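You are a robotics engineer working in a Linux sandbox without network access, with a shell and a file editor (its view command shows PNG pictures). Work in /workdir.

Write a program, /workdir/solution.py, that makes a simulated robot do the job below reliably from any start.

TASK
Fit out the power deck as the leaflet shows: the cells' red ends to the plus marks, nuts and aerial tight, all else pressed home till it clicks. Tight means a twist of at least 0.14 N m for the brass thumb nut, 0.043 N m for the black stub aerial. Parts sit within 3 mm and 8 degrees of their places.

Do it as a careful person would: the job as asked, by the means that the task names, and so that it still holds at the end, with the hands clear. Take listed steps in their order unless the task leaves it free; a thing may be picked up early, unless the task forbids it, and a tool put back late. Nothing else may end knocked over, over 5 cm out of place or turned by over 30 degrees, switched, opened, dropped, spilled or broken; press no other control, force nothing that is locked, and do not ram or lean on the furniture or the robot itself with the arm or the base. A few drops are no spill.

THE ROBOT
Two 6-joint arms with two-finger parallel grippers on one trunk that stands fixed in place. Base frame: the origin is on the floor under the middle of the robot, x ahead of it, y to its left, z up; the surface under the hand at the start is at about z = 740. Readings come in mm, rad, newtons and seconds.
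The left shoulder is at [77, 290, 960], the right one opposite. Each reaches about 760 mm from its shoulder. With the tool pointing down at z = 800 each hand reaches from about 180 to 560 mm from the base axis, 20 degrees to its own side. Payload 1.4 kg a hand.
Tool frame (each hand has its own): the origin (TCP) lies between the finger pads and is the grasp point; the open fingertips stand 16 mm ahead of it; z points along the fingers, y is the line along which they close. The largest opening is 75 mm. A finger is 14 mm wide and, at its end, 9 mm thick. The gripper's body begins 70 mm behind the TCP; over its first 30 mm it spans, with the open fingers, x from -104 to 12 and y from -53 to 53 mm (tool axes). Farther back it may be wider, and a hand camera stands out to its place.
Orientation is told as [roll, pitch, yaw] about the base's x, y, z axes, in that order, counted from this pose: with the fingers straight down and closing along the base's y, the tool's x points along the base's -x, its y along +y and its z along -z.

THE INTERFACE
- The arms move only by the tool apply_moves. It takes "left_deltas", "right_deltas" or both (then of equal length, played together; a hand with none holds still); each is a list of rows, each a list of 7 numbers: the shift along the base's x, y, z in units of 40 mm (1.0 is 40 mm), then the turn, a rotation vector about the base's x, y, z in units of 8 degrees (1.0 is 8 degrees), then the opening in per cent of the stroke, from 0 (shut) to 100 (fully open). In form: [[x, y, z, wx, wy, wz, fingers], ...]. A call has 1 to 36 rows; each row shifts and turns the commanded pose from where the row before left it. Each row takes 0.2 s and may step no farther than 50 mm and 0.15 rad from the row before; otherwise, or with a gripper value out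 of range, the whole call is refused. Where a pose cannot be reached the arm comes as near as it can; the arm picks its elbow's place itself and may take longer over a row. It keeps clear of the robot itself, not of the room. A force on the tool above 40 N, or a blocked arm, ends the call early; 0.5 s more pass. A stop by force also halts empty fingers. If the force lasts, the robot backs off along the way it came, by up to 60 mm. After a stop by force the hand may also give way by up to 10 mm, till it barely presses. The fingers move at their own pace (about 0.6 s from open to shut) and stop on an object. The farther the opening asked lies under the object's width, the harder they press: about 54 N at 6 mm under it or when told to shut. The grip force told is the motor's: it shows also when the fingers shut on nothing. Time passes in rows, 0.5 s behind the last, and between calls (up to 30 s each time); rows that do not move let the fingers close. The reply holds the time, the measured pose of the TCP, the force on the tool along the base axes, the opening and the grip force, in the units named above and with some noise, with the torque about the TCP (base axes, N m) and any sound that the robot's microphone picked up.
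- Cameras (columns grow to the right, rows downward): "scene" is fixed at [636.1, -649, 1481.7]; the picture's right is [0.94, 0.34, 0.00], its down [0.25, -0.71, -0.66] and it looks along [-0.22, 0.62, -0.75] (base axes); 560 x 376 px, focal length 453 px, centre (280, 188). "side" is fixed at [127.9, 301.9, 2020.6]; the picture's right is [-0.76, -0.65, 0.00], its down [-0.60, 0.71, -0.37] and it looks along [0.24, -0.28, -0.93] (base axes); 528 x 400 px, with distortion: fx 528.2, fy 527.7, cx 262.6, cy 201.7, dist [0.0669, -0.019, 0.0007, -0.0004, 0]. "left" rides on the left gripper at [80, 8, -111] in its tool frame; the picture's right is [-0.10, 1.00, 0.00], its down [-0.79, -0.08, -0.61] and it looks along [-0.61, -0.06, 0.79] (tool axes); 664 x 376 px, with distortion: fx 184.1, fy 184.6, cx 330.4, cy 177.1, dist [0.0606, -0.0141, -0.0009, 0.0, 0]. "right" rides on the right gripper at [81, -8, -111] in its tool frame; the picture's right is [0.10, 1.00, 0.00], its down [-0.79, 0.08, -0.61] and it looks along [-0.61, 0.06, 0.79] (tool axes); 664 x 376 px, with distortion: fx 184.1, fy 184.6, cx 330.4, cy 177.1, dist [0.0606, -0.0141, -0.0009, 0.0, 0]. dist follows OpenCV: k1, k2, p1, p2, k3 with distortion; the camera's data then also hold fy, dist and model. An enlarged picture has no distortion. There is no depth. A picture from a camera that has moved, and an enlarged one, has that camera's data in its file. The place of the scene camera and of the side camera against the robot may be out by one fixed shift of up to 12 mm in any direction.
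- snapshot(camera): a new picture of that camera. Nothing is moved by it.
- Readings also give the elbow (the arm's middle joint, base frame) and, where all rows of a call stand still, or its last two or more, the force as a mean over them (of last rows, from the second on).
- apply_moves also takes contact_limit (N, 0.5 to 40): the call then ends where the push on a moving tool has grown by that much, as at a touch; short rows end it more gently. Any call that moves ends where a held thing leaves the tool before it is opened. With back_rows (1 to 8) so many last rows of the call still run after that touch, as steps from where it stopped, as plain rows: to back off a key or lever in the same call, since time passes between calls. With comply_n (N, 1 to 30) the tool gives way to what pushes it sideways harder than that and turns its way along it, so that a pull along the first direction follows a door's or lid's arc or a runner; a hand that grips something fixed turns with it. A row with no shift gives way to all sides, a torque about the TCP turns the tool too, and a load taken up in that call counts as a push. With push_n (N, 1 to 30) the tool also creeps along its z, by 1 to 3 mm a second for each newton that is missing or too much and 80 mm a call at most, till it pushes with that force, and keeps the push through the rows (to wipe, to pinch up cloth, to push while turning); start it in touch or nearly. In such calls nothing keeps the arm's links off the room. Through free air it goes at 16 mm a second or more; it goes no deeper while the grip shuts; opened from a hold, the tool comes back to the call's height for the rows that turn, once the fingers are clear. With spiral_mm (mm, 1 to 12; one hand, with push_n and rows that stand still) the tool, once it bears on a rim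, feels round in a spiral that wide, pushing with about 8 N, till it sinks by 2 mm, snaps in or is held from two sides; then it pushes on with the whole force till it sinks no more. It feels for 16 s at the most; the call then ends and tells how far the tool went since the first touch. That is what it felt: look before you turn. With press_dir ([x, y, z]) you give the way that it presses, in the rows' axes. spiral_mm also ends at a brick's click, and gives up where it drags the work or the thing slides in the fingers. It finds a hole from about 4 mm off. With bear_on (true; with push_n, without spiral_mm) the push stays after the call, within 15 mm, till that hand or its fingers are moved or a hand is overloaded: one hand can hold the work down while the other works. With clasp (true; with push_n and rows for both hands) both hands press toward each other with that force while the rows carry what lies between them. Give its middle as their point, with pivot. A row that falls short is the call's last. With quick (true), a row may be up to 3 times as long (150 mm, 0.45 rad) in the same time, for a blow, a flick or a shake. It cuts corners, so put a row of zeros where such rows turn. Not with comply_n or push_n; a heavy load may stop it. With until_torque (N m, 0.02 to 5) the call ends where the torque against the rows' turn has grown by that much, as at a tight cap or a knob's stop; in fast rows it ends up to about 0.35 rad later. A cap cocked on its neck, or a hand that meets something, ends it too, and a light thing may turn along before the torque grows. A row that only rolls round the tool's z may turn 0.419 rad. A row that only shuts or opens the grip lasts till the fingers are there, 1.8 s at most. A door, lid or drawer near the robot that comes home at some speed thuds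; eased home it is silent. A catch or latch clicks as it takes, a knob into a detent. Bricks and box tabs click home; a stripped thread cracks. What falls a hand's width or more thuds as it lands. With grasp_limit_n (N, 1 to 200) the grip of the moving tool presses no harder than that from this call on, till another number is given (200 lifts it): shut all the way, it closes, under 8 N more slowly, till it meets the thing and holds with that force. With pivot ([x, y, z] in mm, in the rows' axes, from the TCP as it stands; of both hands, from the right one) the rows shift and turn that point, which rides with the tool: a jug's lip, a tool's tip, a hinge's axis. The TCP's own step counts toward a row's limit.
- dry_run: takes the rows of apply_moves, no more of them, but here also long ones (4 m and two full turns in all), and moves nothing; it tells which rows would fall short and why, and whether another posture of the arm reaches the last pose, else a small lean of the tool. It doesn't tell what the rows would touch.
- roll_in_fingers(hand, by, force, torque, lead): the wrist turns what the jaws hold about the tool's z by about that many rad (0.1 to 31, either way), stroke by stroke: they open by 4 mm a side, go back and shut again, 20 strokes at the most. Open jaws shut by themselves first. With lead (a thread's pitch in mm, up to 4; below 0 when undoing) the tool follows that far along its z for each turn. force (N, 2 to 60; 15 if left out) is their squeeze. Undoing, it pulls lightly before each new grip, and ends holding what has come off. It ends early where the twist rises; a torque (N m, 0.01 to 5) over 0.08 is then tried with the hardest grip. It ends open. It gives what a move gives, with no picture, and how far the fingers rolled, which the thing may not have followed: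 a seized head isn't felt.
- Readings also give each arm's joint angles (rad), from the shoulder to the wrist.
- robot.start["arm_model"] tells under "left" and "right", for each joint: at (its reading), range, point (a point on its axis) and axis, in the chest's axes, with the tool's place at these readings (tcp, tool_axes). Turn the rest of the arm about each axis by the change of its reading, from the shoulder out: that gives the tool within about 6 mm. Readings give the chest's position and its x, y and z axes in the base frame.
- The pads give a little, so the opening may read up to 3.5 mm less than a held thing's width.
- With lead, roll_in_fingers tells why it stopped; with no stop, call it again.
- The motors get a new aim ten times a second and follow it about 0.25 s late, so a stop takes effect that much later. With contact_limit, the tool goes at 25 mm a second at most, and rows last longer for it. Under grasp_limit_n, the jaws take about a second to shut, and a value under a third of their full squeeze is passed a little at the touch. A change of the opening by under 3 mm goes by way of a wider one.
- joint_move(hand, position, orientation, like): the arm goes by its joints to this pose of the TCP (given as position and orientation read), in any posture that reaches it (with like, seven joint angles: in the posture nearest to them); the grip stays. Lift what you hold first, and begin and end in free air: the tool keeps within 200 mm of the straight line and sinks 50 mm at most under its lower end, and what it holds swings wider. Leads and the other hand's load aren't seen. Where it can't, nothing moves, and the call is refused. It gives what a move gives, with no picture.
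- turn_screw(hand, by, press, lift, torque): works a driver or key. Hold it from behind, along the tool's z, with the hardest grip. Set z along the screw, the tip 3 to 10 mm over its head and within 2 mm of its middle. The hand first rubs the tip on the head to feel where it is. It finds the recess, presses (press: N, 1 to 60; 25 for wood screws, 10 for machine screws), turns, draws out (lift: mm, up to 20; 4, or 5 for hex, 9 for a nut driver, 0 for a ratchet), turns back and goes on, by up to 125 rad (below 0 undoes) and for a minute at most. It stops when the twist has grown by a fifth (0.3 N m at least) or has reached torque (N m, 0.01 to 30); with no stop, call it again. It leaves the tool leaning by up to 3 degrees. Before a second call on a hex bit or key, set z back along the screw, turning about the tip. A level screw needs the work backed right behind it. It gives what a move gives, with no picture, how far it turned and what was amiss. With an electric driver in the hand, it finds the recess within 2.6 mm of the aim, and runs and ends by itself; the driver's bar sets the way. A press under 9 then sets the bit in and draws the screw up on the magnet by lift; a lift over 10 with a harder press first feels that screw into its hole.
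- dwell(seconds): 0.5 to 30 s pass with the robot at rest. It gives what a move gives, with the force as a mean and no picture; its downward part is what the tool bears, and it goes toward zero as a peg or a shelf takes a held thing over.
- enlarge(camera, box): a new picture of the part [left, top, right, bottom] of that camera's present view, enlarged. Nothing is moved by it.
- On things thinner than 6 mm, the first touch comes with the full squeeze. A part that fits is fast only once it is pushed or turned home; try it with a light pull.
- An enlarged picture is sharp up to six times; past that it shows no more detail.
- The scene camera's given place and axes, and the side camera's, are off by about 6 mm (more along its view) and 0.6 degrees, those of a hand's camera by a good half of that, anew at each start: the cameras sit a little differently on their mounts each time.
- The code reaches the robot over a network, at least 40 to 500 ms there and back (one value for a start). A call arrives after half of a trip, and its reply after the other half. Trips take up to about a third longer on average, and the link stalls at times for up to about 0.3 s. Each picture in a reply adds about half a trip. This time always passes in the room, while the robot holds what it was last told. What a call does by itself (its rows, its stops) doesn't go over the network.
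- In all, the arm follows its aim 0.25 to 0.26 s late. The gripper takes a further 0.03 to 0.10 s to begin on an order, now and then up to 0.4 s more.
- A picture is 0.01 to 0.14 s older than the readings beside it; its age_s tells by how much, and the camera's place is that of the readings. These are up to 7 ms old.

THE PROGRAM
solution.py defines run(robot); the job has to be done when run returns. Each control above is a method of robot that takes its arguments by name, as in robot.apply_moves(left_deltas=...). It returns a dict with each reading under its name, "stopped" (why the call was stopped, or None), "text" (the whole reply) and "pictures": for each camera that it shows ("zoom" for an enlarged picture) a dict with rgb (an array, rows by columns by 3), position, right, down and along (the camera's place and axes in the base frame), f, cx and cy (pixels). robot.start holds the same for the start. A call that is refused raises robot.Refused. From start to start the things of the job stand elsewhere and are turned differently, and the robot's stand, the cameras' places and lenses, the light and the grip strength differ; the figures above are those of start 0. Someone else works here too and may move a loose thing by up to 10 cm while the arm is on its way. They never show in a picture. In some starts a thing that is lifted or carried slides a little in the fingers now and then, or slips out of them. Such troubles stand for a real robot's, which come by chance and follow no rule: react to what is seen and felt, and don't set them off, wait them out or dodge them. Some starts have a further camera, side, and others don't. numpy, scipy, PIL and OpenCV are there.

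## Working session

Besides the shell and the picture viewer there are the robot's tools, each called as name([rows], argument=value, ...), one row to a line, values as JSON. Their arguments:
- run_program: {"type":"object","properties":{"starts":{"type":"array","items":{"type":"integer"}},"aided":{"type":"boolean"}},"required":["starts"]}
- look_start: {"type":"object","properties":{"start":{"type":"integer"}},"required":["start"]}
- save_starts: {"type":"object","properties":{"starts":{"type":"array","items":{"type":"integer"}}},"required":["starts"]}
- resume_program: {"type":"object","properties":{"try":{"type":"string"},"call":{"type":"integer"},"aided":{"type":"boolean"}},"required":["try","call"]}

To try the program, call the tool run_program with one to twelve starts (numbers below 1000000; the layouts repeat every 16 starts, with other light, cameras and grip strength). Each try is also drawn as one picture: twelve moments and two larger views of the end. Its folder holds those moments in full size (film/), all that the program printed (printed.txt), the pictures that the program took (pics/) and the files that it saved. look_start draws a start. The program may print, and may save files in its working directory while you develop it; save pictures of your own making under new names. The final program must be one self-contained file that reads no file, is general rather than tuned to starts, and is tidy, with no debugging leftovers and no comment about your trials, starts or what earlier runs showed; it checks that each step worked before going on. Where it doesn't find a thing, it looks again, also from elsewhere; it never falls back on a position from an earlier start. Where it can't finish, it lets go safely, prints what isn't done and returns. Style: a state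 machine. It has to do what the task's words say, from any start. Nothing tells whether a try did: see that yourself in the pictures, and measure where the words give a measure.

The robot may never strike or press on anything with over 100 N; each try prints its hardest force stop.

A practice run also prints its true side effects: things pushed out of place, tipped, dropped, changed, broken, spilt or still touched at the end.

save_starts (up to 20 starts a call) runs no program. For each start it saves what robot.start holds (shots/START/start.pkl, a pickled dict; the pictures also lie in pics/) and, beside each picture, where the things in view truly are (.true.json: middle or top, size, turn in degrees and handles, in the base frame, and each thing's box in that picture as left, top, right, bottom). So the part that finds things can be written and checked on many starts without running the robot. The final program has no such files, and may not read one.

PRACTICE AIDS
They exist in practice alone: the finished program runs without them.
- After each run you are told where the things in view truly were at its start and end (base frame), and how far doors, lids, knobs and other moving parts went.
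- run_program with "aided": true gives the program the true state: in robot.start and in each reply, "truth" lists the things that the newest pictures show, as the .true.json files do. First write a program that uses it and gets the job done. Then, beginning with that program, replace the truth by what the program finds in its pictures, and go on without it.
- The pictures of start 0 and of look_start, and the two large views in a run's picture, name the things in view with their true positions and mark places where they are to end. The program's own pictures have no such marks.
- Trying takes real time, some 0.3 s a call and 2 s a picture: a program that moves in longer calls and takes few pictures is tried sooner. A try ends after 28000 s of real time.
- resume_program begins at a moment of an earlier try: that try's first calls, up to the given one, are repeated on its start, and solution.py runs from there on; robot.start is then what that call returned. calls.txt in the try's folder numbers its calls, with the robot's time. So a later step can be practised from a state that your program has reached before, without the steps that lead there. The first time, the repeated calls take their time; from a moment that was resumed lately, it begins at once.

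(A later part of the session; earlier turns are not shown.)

View /workdir/pics/m1.png

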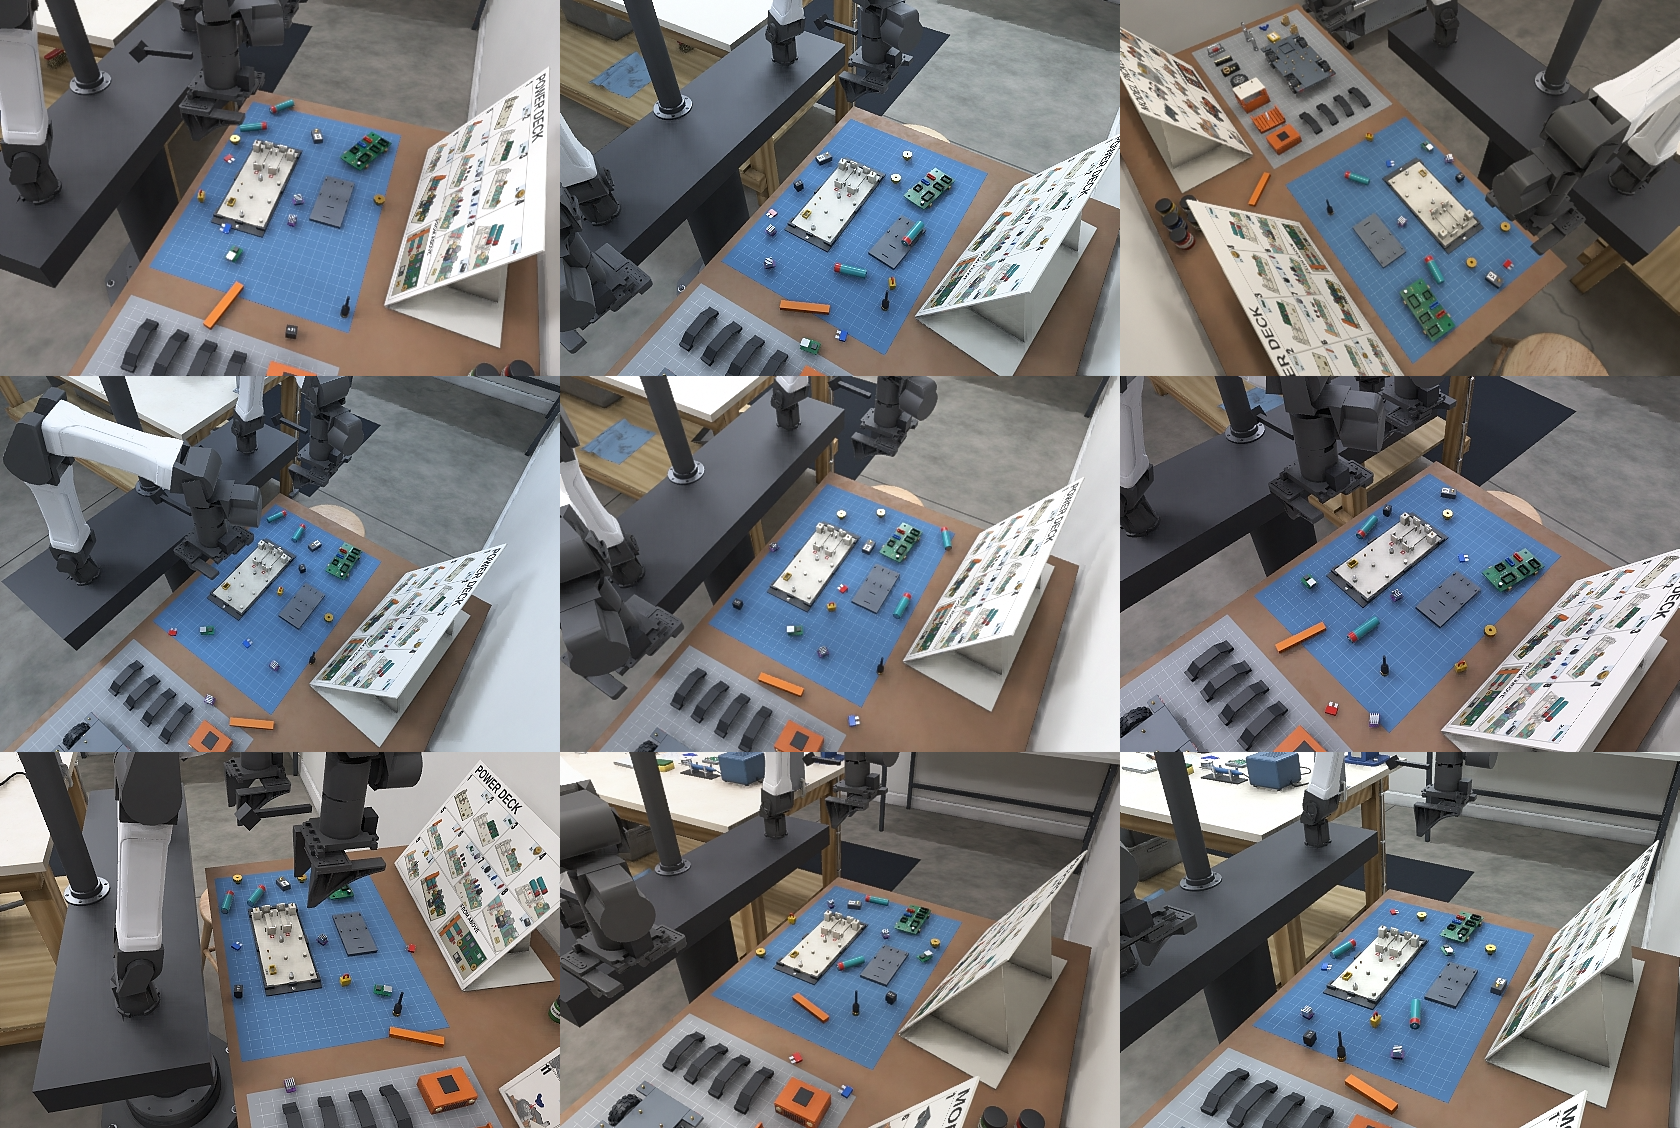

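View /workdir/pics/m2.png

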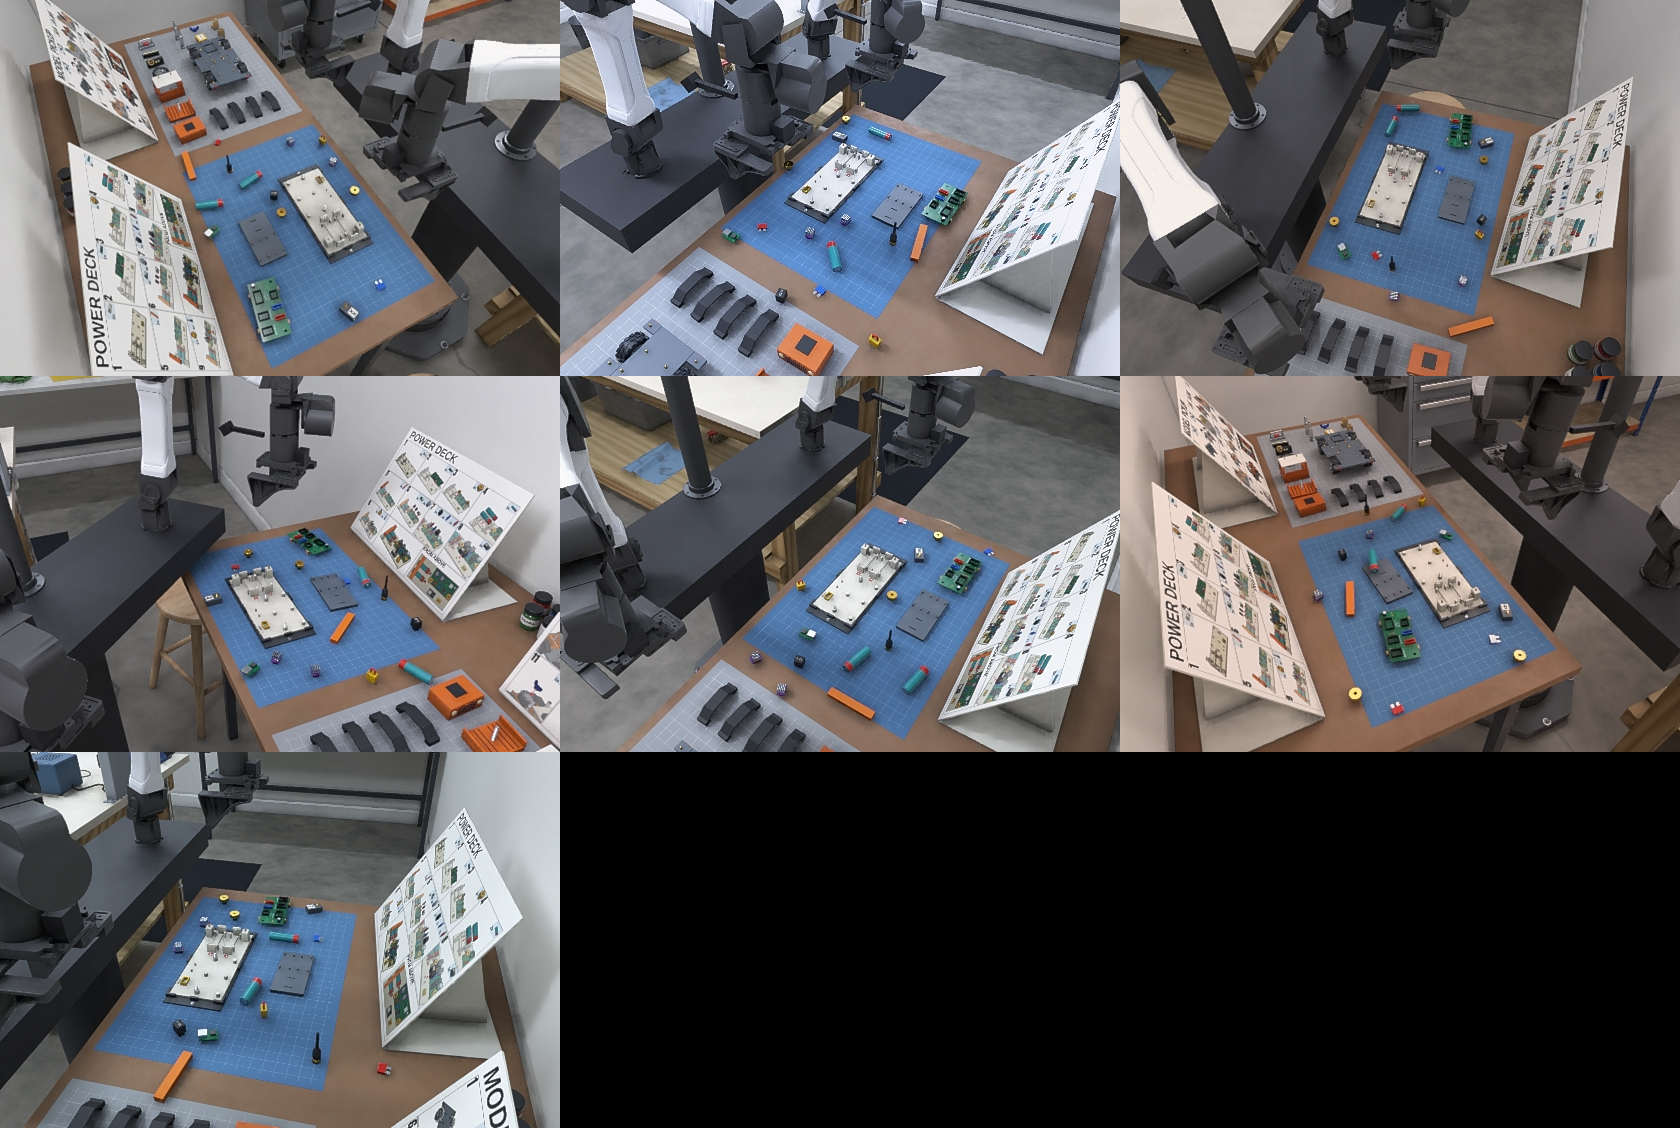

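```bash
cd /workdir; cat > solution.py <<'EOF'
import numpy as np, pickle
from PIL import Image
def run(robot):
    print(robot.start['text'])
    def z(cam, box, name):
        r = robot.enlarge(camera=cam, box=box)
        p = r['pictures']['zoom']
        print(name, p['rgb'].shape, {k:v for k,v in p.items() if k!='rgb'})
        Image.fromarray(p['rgb']).save(name+'.png')
        return r
    r=z('side',[40,5,240,215],'leaf_all')
    print(r['text'], r.keys())
    z('scene',[200,130,310,240],'deck')
    z('scene',[335,125,400,175],'board')
    z('scene',[300,170,365,235],'rest')
    # look at the leaflet with the left hand
    r=robot.apply_moves(left_deltas=[[0.3,-0.1,0.1,0,-0.5,0,100]]*10)
    print(r['text'], r['pictures'].keys())
    r=robot.snapshot(camera='left')
    print(r['text'])
EOF
```

```text
(no output)
```

run_program(starts=[0], aided=true)

```text
start 0: the program ran to its end; ended at 5 s after 6 calls; force stops 0; side effects: none; picture: runs/002_start0/film.png
truly, at the start (base frame, mm): green main board middle [574.0, 109.0, 755.0], turned -115.0 degrees; brass thumb nut middle [280.0, 40.0, 749.0], turned 147.0 degrees; brass thumb nut middle [630.0, -28.0, 749.0], turned -55.0 degrees; teal round cell middle [340.0, 194.0, 749.0], turned -130.0 degrees; teal round cell middle [302.0, 99.0, 749.0], turned 29.0 degrees; orange cell clamp middle [425.0, -345.0, 745.0], turned -14.0 degrees; finned motor driver middle [478.0, -135.0, 750.0], turned 5.0 degrees; finned motor driver middle [474.0, -82.0, 750.0], turned 122.0 degrees; green charger module middle [400.0, -246.0, 748.0], turned -98.0 degrees; red fuse middle [289.0, -14.0, 743.0], turned 155.0 degrees; blue fuse middle [360.0, -195.0, 745.0], turned 90.0 degrees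; black relay middle [551.0, -357.0, 752.0], turned -170.0 degrees; grey radio receiver middle [454.0, 120.0, 750.0], turned 119.0 degrees; black stub aerial middle [625.0, -290.0, 771.0], turned 174.0 degrees; yellow arming link middle [283.0, -142.0, 756.0], turned -74.0 degrees; cream power deck middle [380.0, -60.0, 761.0], turned -90.0 degrees
truly, at the end (base frame, mm): green main board middle [574.0, 109.0, 755.0], turned -115.0 degrees; brass thumb nut middle [280.0, 40.0, 749.0], turned 147.0 degrees; brass thumb nut middle [630.0, -28.0, 749.0], turned -55.0 degrees; teal round cell middle [340.0, 194.0, 749.0], turned -130.0 degrees; teal round cell middle [302.0, 99.0, 749.0], turned 29.0 degrees; orange cell clamp middle [425.0, -345.0, 745.0], turned -14.0 degrees; finned motor driver middle [478.0, -135.0, 750.0], turned 5.0 degrees; finned motor driver middle [474.0, -82.0, 750.0], turned 122.0 degrees; green charger module middle [400.0, -246.0, 748.0], turned -98.0 degrees; red fuse middle [289.0, -14.0, 743.0], turned 155.0 degrees; blue fuse middle [360.0, -195.0, 745.0], turned 90.0 degrees; black relay middle [551.0, -357.0, 752.0], turned -170.0 degrees; grey radio receiver middle [454.0, 120.0, 750.0], turned 119.0 degrees; black stub aerial middle [625.0, -290.0, 771.0], turned 174.0 degrees; yellow arming link middle [283.0, -142.0, 756.0], turned -74.0 degrees; cream power deck middle [380.0, -60.0, 761.0], turned -90.0 degrees
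r_gap: 74.9
left_grip_force: 0.0
left_joint angles: [0.504, 0.211, 0.0, 1.59, 1.34, 1.569, 0.503]
left_elbow: [126.4, 265.0, 1218.4]
right_position: [308.7, -128.3, 959.0]
right_orientation: [0.005, -0.002, 0.0]
right_contact_force: [0.7, -0.3, 0.1]
right_wrist_torque: [0.0, -0.02, 0.01]
right_finger_gap: 74.8
right_grip_force: 0.0
right_joint angles: [0.529, 0.255, 0.0, 1.62, 1.262, 1.567, 0.529]
right_elbow: [134.3, -255.1, 1211.6]
chest position: [-0.0, -0.0, 959.8]
chest axes: [[1.0, -0.0004, 0.0], [0.0004, 1.0, 0.0], [0.0, 0.0, 1.0]]
leaf_all (399, 528, 3) {'position': array([ 127.9,  301.9, 2020.6]), 'right': array([-0.7614, -0.6482,  0.    ]), 'down': array([-0.6018,  0.7068, -0.3718]), 'along': array([ 0.241 , -0.2831, -0.9283]), 'f': 1011.0, 'cx': 496.0, 'cy': 373.7, 'age_s': 0.019}
1.91 times; it has an f, cx and cy of its own dict_keys(['stopped', 'text', '1.91 times; it has an f, cx and cy of its own', 'truth', 'pictures'])
deck (376, 560, 3) {'position': array([ 636.1, -649. , 1481.7]), 'right': array([0.9419, 0.3358, 0.    ]), 'down': array([ 0.2518, -0.7065, -0.6614]), 'along': array([-0.2221,  0.623 , -0.75  ]), 'f': 1548.2, 'cx': 365.5, 'cy': 198.3, 'age_s': 0.045}
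board (376, 560, 3) {'position': array([ 636.1, -649. , 1481.7]), 'right': array([0.9419, 0.3358, 0.    ]), 'down': array([ 0.2518, -0.7065, -0.6614]), 'along': array([-0.2221,  0.623 , -0.75  ]), 'f': 3406.1, 'cx': -378.0, 'cy': 473.8, 'age_s': 0.046}
rest (376, 560, 3) {'position': array([ 636.1, -649. , 1481.7]), 'right': array([0.9419, 0.3358, 0.    ]), 'down': array([ 0.2518, -0.7065, -0.6614]), 'along': array([-0.2221,  0.623 , -0.75  ]), 'f': 2620.1, 'cx': -23.7, 'cy': 104.1, 'age_s': 0.051}
t: 4.7
left_position: [421.8, 102.2, 1020.8]
left_orientation: [-0.004, -0.693, 0.005]
left_contact_force: [0.9, -0.6, 1.0]
left_wrist_torque: [0.0, 0.06, 0.0]
left_finger_gap: 74.9
left_grip_force: 0.1
left_joint angles: [0.599, 0.14, 0.0, 1.607, 0.792, 1.939, 0.487]
left_elbow: [106.2, 266.5, 1221.5]
right_position: [308.7, -128.3, 959.1]
right_orientation: [0.005, -0.002, 0.0]
right_contact_force: [1.2, 0.3, -0.3]
right_wrist_torque: [-0.03, 0.03, -0.02]
right_finger_gap: 74.8
right_grip_force: 0.0
right_joint angles: [0.529, 0.255, 0.0, 1.62, 1.262, 1.567, 0.529]
right_elbow: [134.3, -255.1, 1211.6]
left joints allow a turn about the tool's z of: [2.618, -1.571]
chest position: [-0.0, -0.0, 959.8]
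chest axes: [[1.0, 0.0, 0.0], [0.0, 1.0, 0.0], [0.0, 0.0, 1.0]] dict_keys([])
taken
```

look_start(start=12)

```text
t: 0.0
left_position: [302.6, 356.5, 958.5]
left_orientation: [0.005, 0.0, -0.003]
left_contact_force: [1.3, -0.7, 0.5]
left_wrist_torque: [0.0, -0.03, 0.02]
left_finger_gap: 74.7
left_grip_force: 0.0
left_joint angles: [-0.192, 0.079, 0.0, 1.829, 1.234, 1.574, -0.194]
left_elbow: [98.6, 308.0, 1225.3]
right_position: [315.6, -348.0, 957.1]
right_orientation: [-0.007, 0.002, -0.002]
right_contact_force: [0.0, 0.0, -0.9]
right_wrist_torque: [-0.02, 0.01, -0.01]
right_finger_gap: 74.9
right_grip_force: 0.0
right_joint angles: [-0.155, 0.126, 0.0, 1.784, 1.234, 1.578, -0.152]
right_elbow: [112.3, -306.5, 1222.4]
chest position: [-0.1, 0.1, 960.0]
chest axes: [[1.0, 0.0, 0.0], [0.0, 1.0, 0.0], [0.0, 0.0, 1.0]]
pictures: runs/003_start12/pics/000_scene.png, runs/003_start12/pics/000_right.png, runs/003_start12/pics/000_left.png, runs/003_start12/pics/000_side.png
```

```bash
cd /workdir; ls -R runs/002_start0; cat runs/002_start0/calls.txt
```

```text
runs/002_start0:
board.png
calls.txt
deck.png
film
film.png
leaf_all.png
pics
printed.txt
rest.png
solution.py

runs/002_start0/film:
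00_0s.png
01_0s.png
02_0s.png
03_0s.png
04_0s.png
05_0s.png
06_5s.png
07_5s.png
08_5s.png
09_5s.png
10_5s.png
11_5s.png

runs/002_start0/pics:
000_left.json
000_left.png
000_right.json
000_right.png
000_scene.json
000_scene.png
000_side.json
000_side.png
001_zoom.json
001_zoom.png
002_zoom.json
002_zoom.png
003_zoom.json
003_zoom.png
004_zoom.json
004_zoom.png
006_left.json
006_left.png
1 0.2 s enlarge
2 0.7 s enlarge
3 1.2 s enlarge
4 1.7 s enlarge
5 4.7 s apply_moves
6 5.0 s snapshot
```

View /workdir/runs/002_start0/film.png

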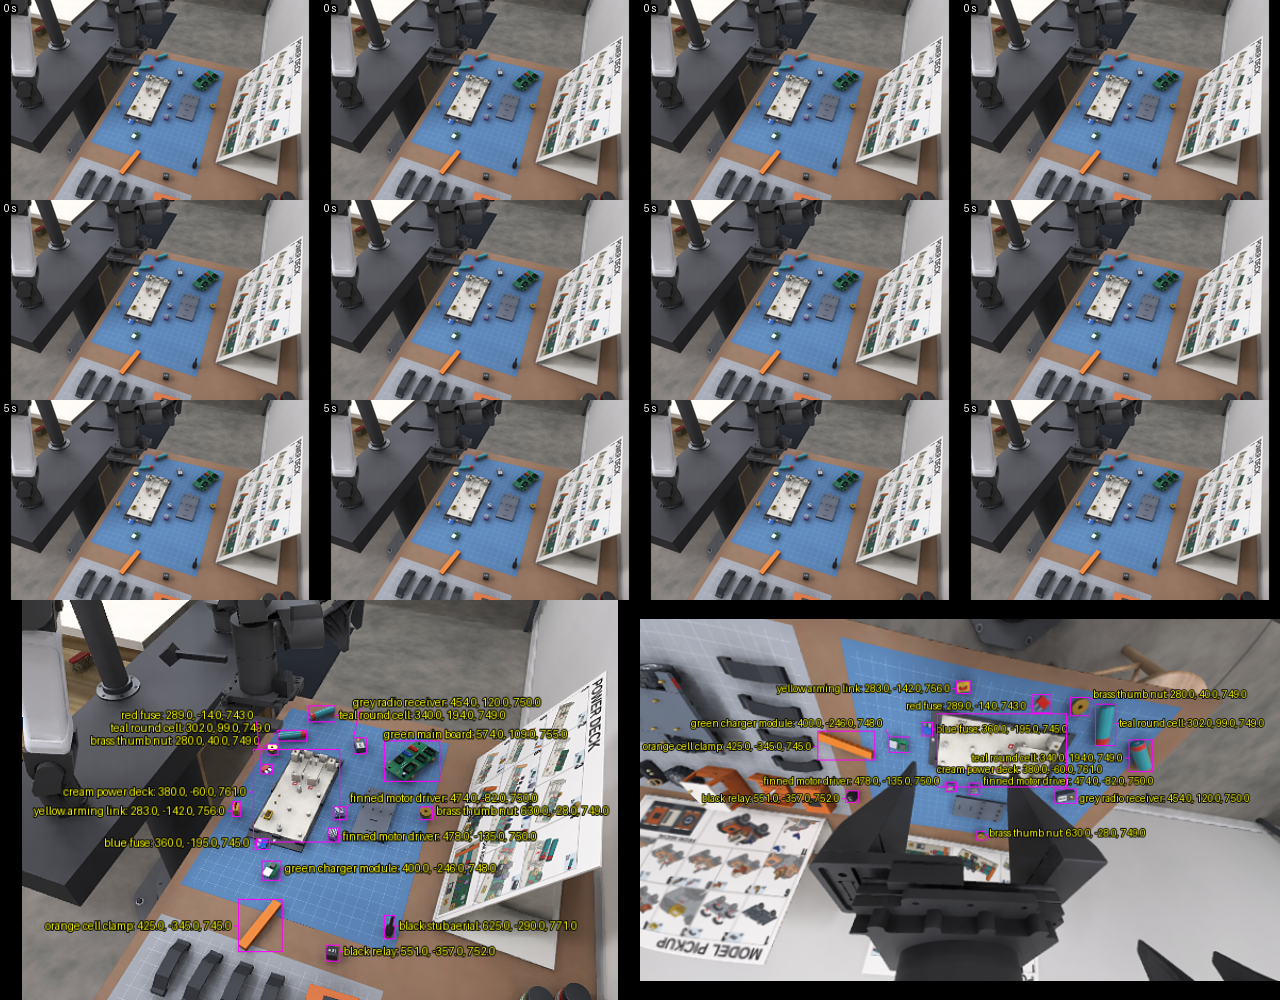

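View /workdir/runs/002_start0/leaf_all.png

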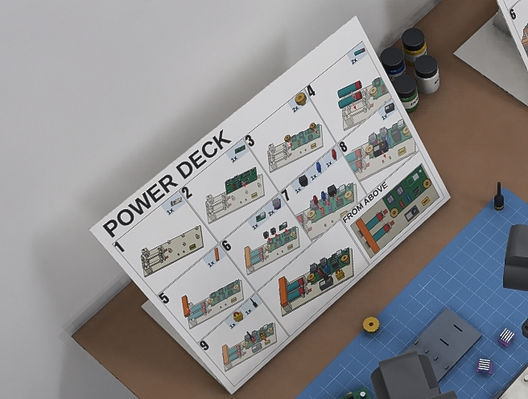

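```bash
cd /workdir; cat > mont.py <<'EOF'
import sys
from PIL import Image, ImageDraw
def mont(files, out, cols=2, scale=1.0, label=True):
    ims=[Image.open(f).convert('RGB') for f in files]
    if scale!=1: ims=[i.resize((int(i.width*scale),int(i.height*scale)),Image.LANCZOS) for i in ims]
    w=max(i.width for i in ims); h=max(i.height for i in ims)
    rows=(len(ims)+cols-1)//cols
    W=Image.new('RGB',(w*cols,h*rows))
    d=ImageDraw.Draw(W)
    for k,i in enumerate(ims):
        W.paste(i,((k%cols)*w,(k//cols)*h))
        if label: d.text(((k%cols)*w+2,(k//cols)*h+2),files[k].split('/')[-1],fill=(255,255,0))
    W.save(out)
if __name__=='__main__':
    mont(sys.argv[3:],'/workdir/pics/m.png',int(sys.argv[1]),float(sys.argv[2]))
EOF
python3 mont.py 2 1 runs/002_start0/{deck,board,rest}.png runs/002_start0/pics/006_left.png
```

```text
(no output)
```

View /workdir/pics/m.png

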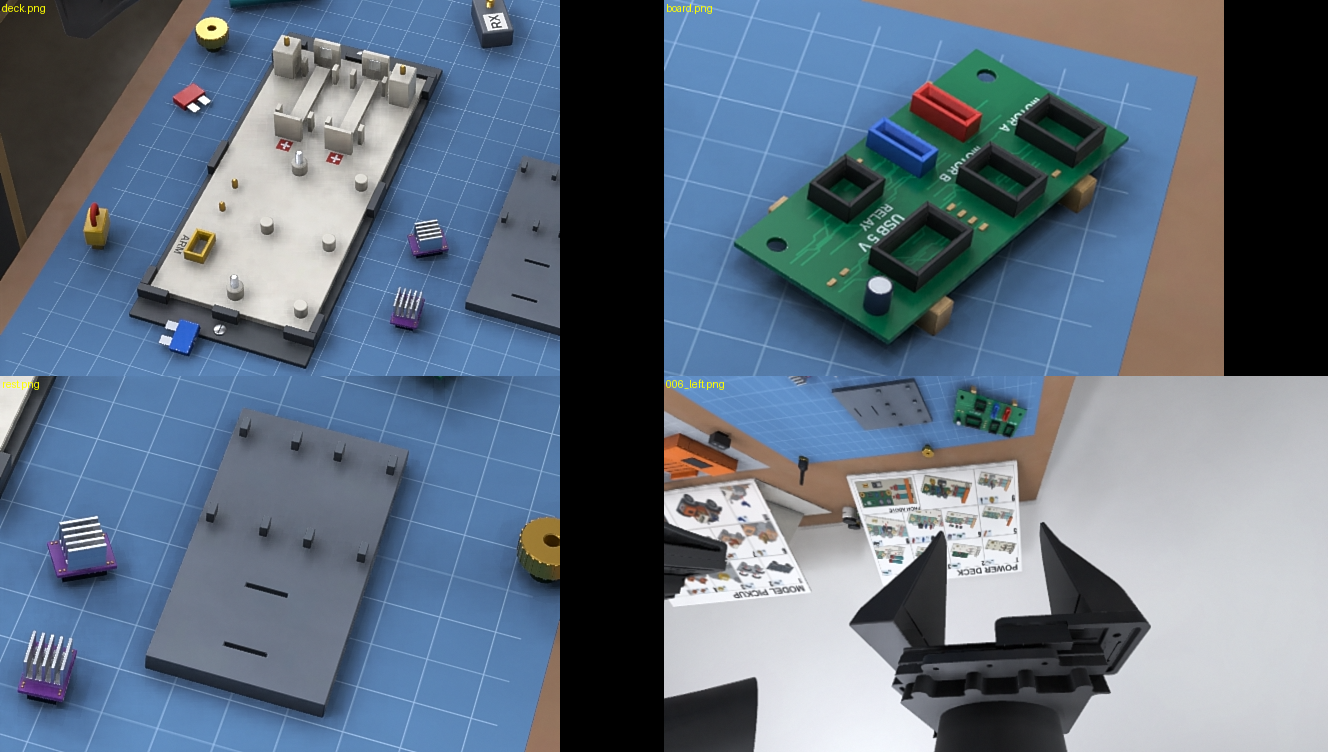

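```bash
cd /workdir; cat > solution.py <<'EOF'
import numpy as np, pickle
from PIL import Image
def run(robot):
    def z(cam, box):
        r = robot.enlarge(camera=cam, box=box)
        return r
    # look at the leaflet with the left hand
    r=robot.apply_moves(left_deltas=[[0.55,-0.25,0.0,0,-0.2,0,100]]*10)
    print(r['text'])
    r=robot.snapshot(camera='left')
    p=r['pictures']['left']
    for x in range(10,210,66):
        for y in range(10,210,50):
            z('side',[x,y,x+88,y+66])
EOF
```

```text
(no output)
```

run_program(starts=[0])

```text
start 0: the program ran to its end; ended at 9 s after 18 calls; force stops 0; side effects: none; picture: runs/004_start0/film.png
truly, at the start (base frame, mm): green main board middle [574.0, 109.0, 755.0], turned -115.0 degrees; brass thumb nut middle [280.0, 40.0, 749.0], turned 147.0 degrees; brass thumb nut middle [630.0, -28.0, 749.0], turned -55.0 degrees; teal round cell middle [340.0, 194.0, 749.0], turned -130.0 degrees; teal round cell middle [302.0, 99.0, 749.0], turned 29.0 degrees; orange cell clamp middle [425.0, -345.0, 745.0], turned -14.0 degrees; finned motor driver middle [478.0, -135.0, 750.0], turned 5.0 degrees; finned motor driver middle [474.0, -82.0, 750.0], turned 122.0 degrees; green charger module middle [400.0, -246.0, 748.0], turned -98.0 degrees; red fuse middle [289.0, -14.0, 743.0], turned 155.0 degrees; blue fuse middle [360.0, -195.0, 745.0], turned 90.0 degrees; black relay middle [551.0, -357.0, 752.0], turned -170.0 degrees; grey radio receiver middle [454.0, 120.0, 750.0], turned 119.0 degrees; black stub aerial middle [625.0, -290.0, 771.0], turned 174.0 degrees; yellow arming link middle [283.0, -142.0, 756.0], turned -74.0 degrees; cream power deck middle [380.0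, -60.0, 761.0], turned -90.0 degrees
truly, at the end (base frame, mm): green main board middle [574.0, 109.0, 755.0], turned -115.0 degrees; brass thumb nut middle [280.0, 40.0, 749.0], turned 147.0 degrees; brass thumb nut middle [630.0, -28.0, 749.0], turned -55.0 degrees; teal round cell middle [340.0, 194.0, 749.0], turned -130.0 degrees; teal round cell middle [302.0, 99.0, 749.0], turned 29.0 degrees; orange cell clamp middle [425.0, -345.0, 745.0], turned -14.0 degrees; finned motor driver middle [478.0, -135.0, 750.0], turned 5.0 degrees; finned motor driver middle [474.0, -82.0, 750.0], turned 122.0 degrees; green charger module middle [400.0, -246.0, 748.0], turned -98.0 degrees; red fuse middle [289.0, -14.0, 743.0], turned 155.0 degrees; blue fuse middle [360.0, -195.0, 745.0], turned 90.0 degrees; black relay middle [551.0, -357.0, 752.0], turned -170.0 degrees; grey radio receiver middle [454.0, 120.0, 750.0], turned 119.0 degrees; black stub aerial middle [625.0, -290.0, 771.0], turned 174.0 degrees; yellow arming link middle [283.0, -142.0, 756.0], turned -74.0 degrees; cream power deck middle [380.0, -60.0, 761.0], turned -90.0 degrees
t: 2.4
left_position: [458.7, 70.9, 980.7]
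left_orientation: [-0.007, -0.199, 0.004]
left_contact_force: [-2.2, 1.4, -0.7]
left_wrist_torque: [-0.02, 0.03, -0.01]
left_finger_gap: 74.9
left_grip_force: 0.1
left_joint angles: [0.508, 0.869, 0.0, 0.559, 1.539, 1.662, 0.503]
left_elbow: [253.2, 190.5, 1131.5]
left hand out of reach, approached as far as the arm can: row 8 (row 8: joint 4 at its end (1 is at the shoulder); short by 22.0 mm and 0.017 rad)
right_position: [308.7, -128.3, 959.1]
right_orientation: [0.005, -0.002, 0.0]
right_contact_force: [1.1, 0.2, -0.3]
right_wrist_torque: [-0.03, 0.03, -0.02]
right_finger_gap: 74.8
right_grip_force: 0.0
right_joint angles: [0.529, 0.255, 0.0, 1.62, 1.262, 1.567, 0.529]
right_elbow: [134.3, -255.1, 1211.6]
left joints allow a turn about the tool's z of: [0.175, -1.571]
chest position: [-0.0, -0.0, 959.8]
chest axes: [[1.0, 0.0, 0.0], [0.0, 1.0, 0.0], [0.0, 0.0, 1.0]]
```

```bash
cd /workdir; cat > t1.py <<'EOF'
import numpy as np, json, glob, cv2
# mosaic in a common pinhole with f=3168
F=528.2*6
ims=[]
for f in sorted(glob.glob('runs/004_start0/pics/*zoom.png')):
    j=json.load(open(f[:-4]+'.json')); im=cv2.imread(f); ims.append((j,im))
W=np.zeros((1500,1500,3),np.uint8)
cx,cy=262.6*6,201.7*6
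for j,im in ims:
    s=F/j['f']
    M=np.array([[s,0,cx-s*j['cx']],[0,s,cy-s*j['cy']]])
    w=cv2.warpAffine(im,M,(1500,1500),flags=cv2.INTER_CUBIC); m=cv2.warpAffine(np.ones(im.shape[:2],np.uint8),M,(1500,1500),flags=cv2.INTER_NEAREST)
    m=cv2.erode(m,np.ones((5,5)))
    W[m>0]=w[m>0]
# corners from leaf_all (f=1011,cx=496,cy=373.7)
c=np.array([[89,229],[355,16],[451,199],[236,394]],float)
c=(c-[496,373.7])/1011*F+[cx,cy]
H=cv2.getPerspectiveTransform(c.astype('f4'),np.array([[0,0],[2000,0],[2000,1400],[0,1400]],'f4'))
R=cv2.warpPerspective(W,H,(2000,1400),flags=cv2.INTER_CUBIC)
cv2.imwrite('pics/leaflet.png',R)
EOF
python3 t1.py
```

```text
(no output)
```

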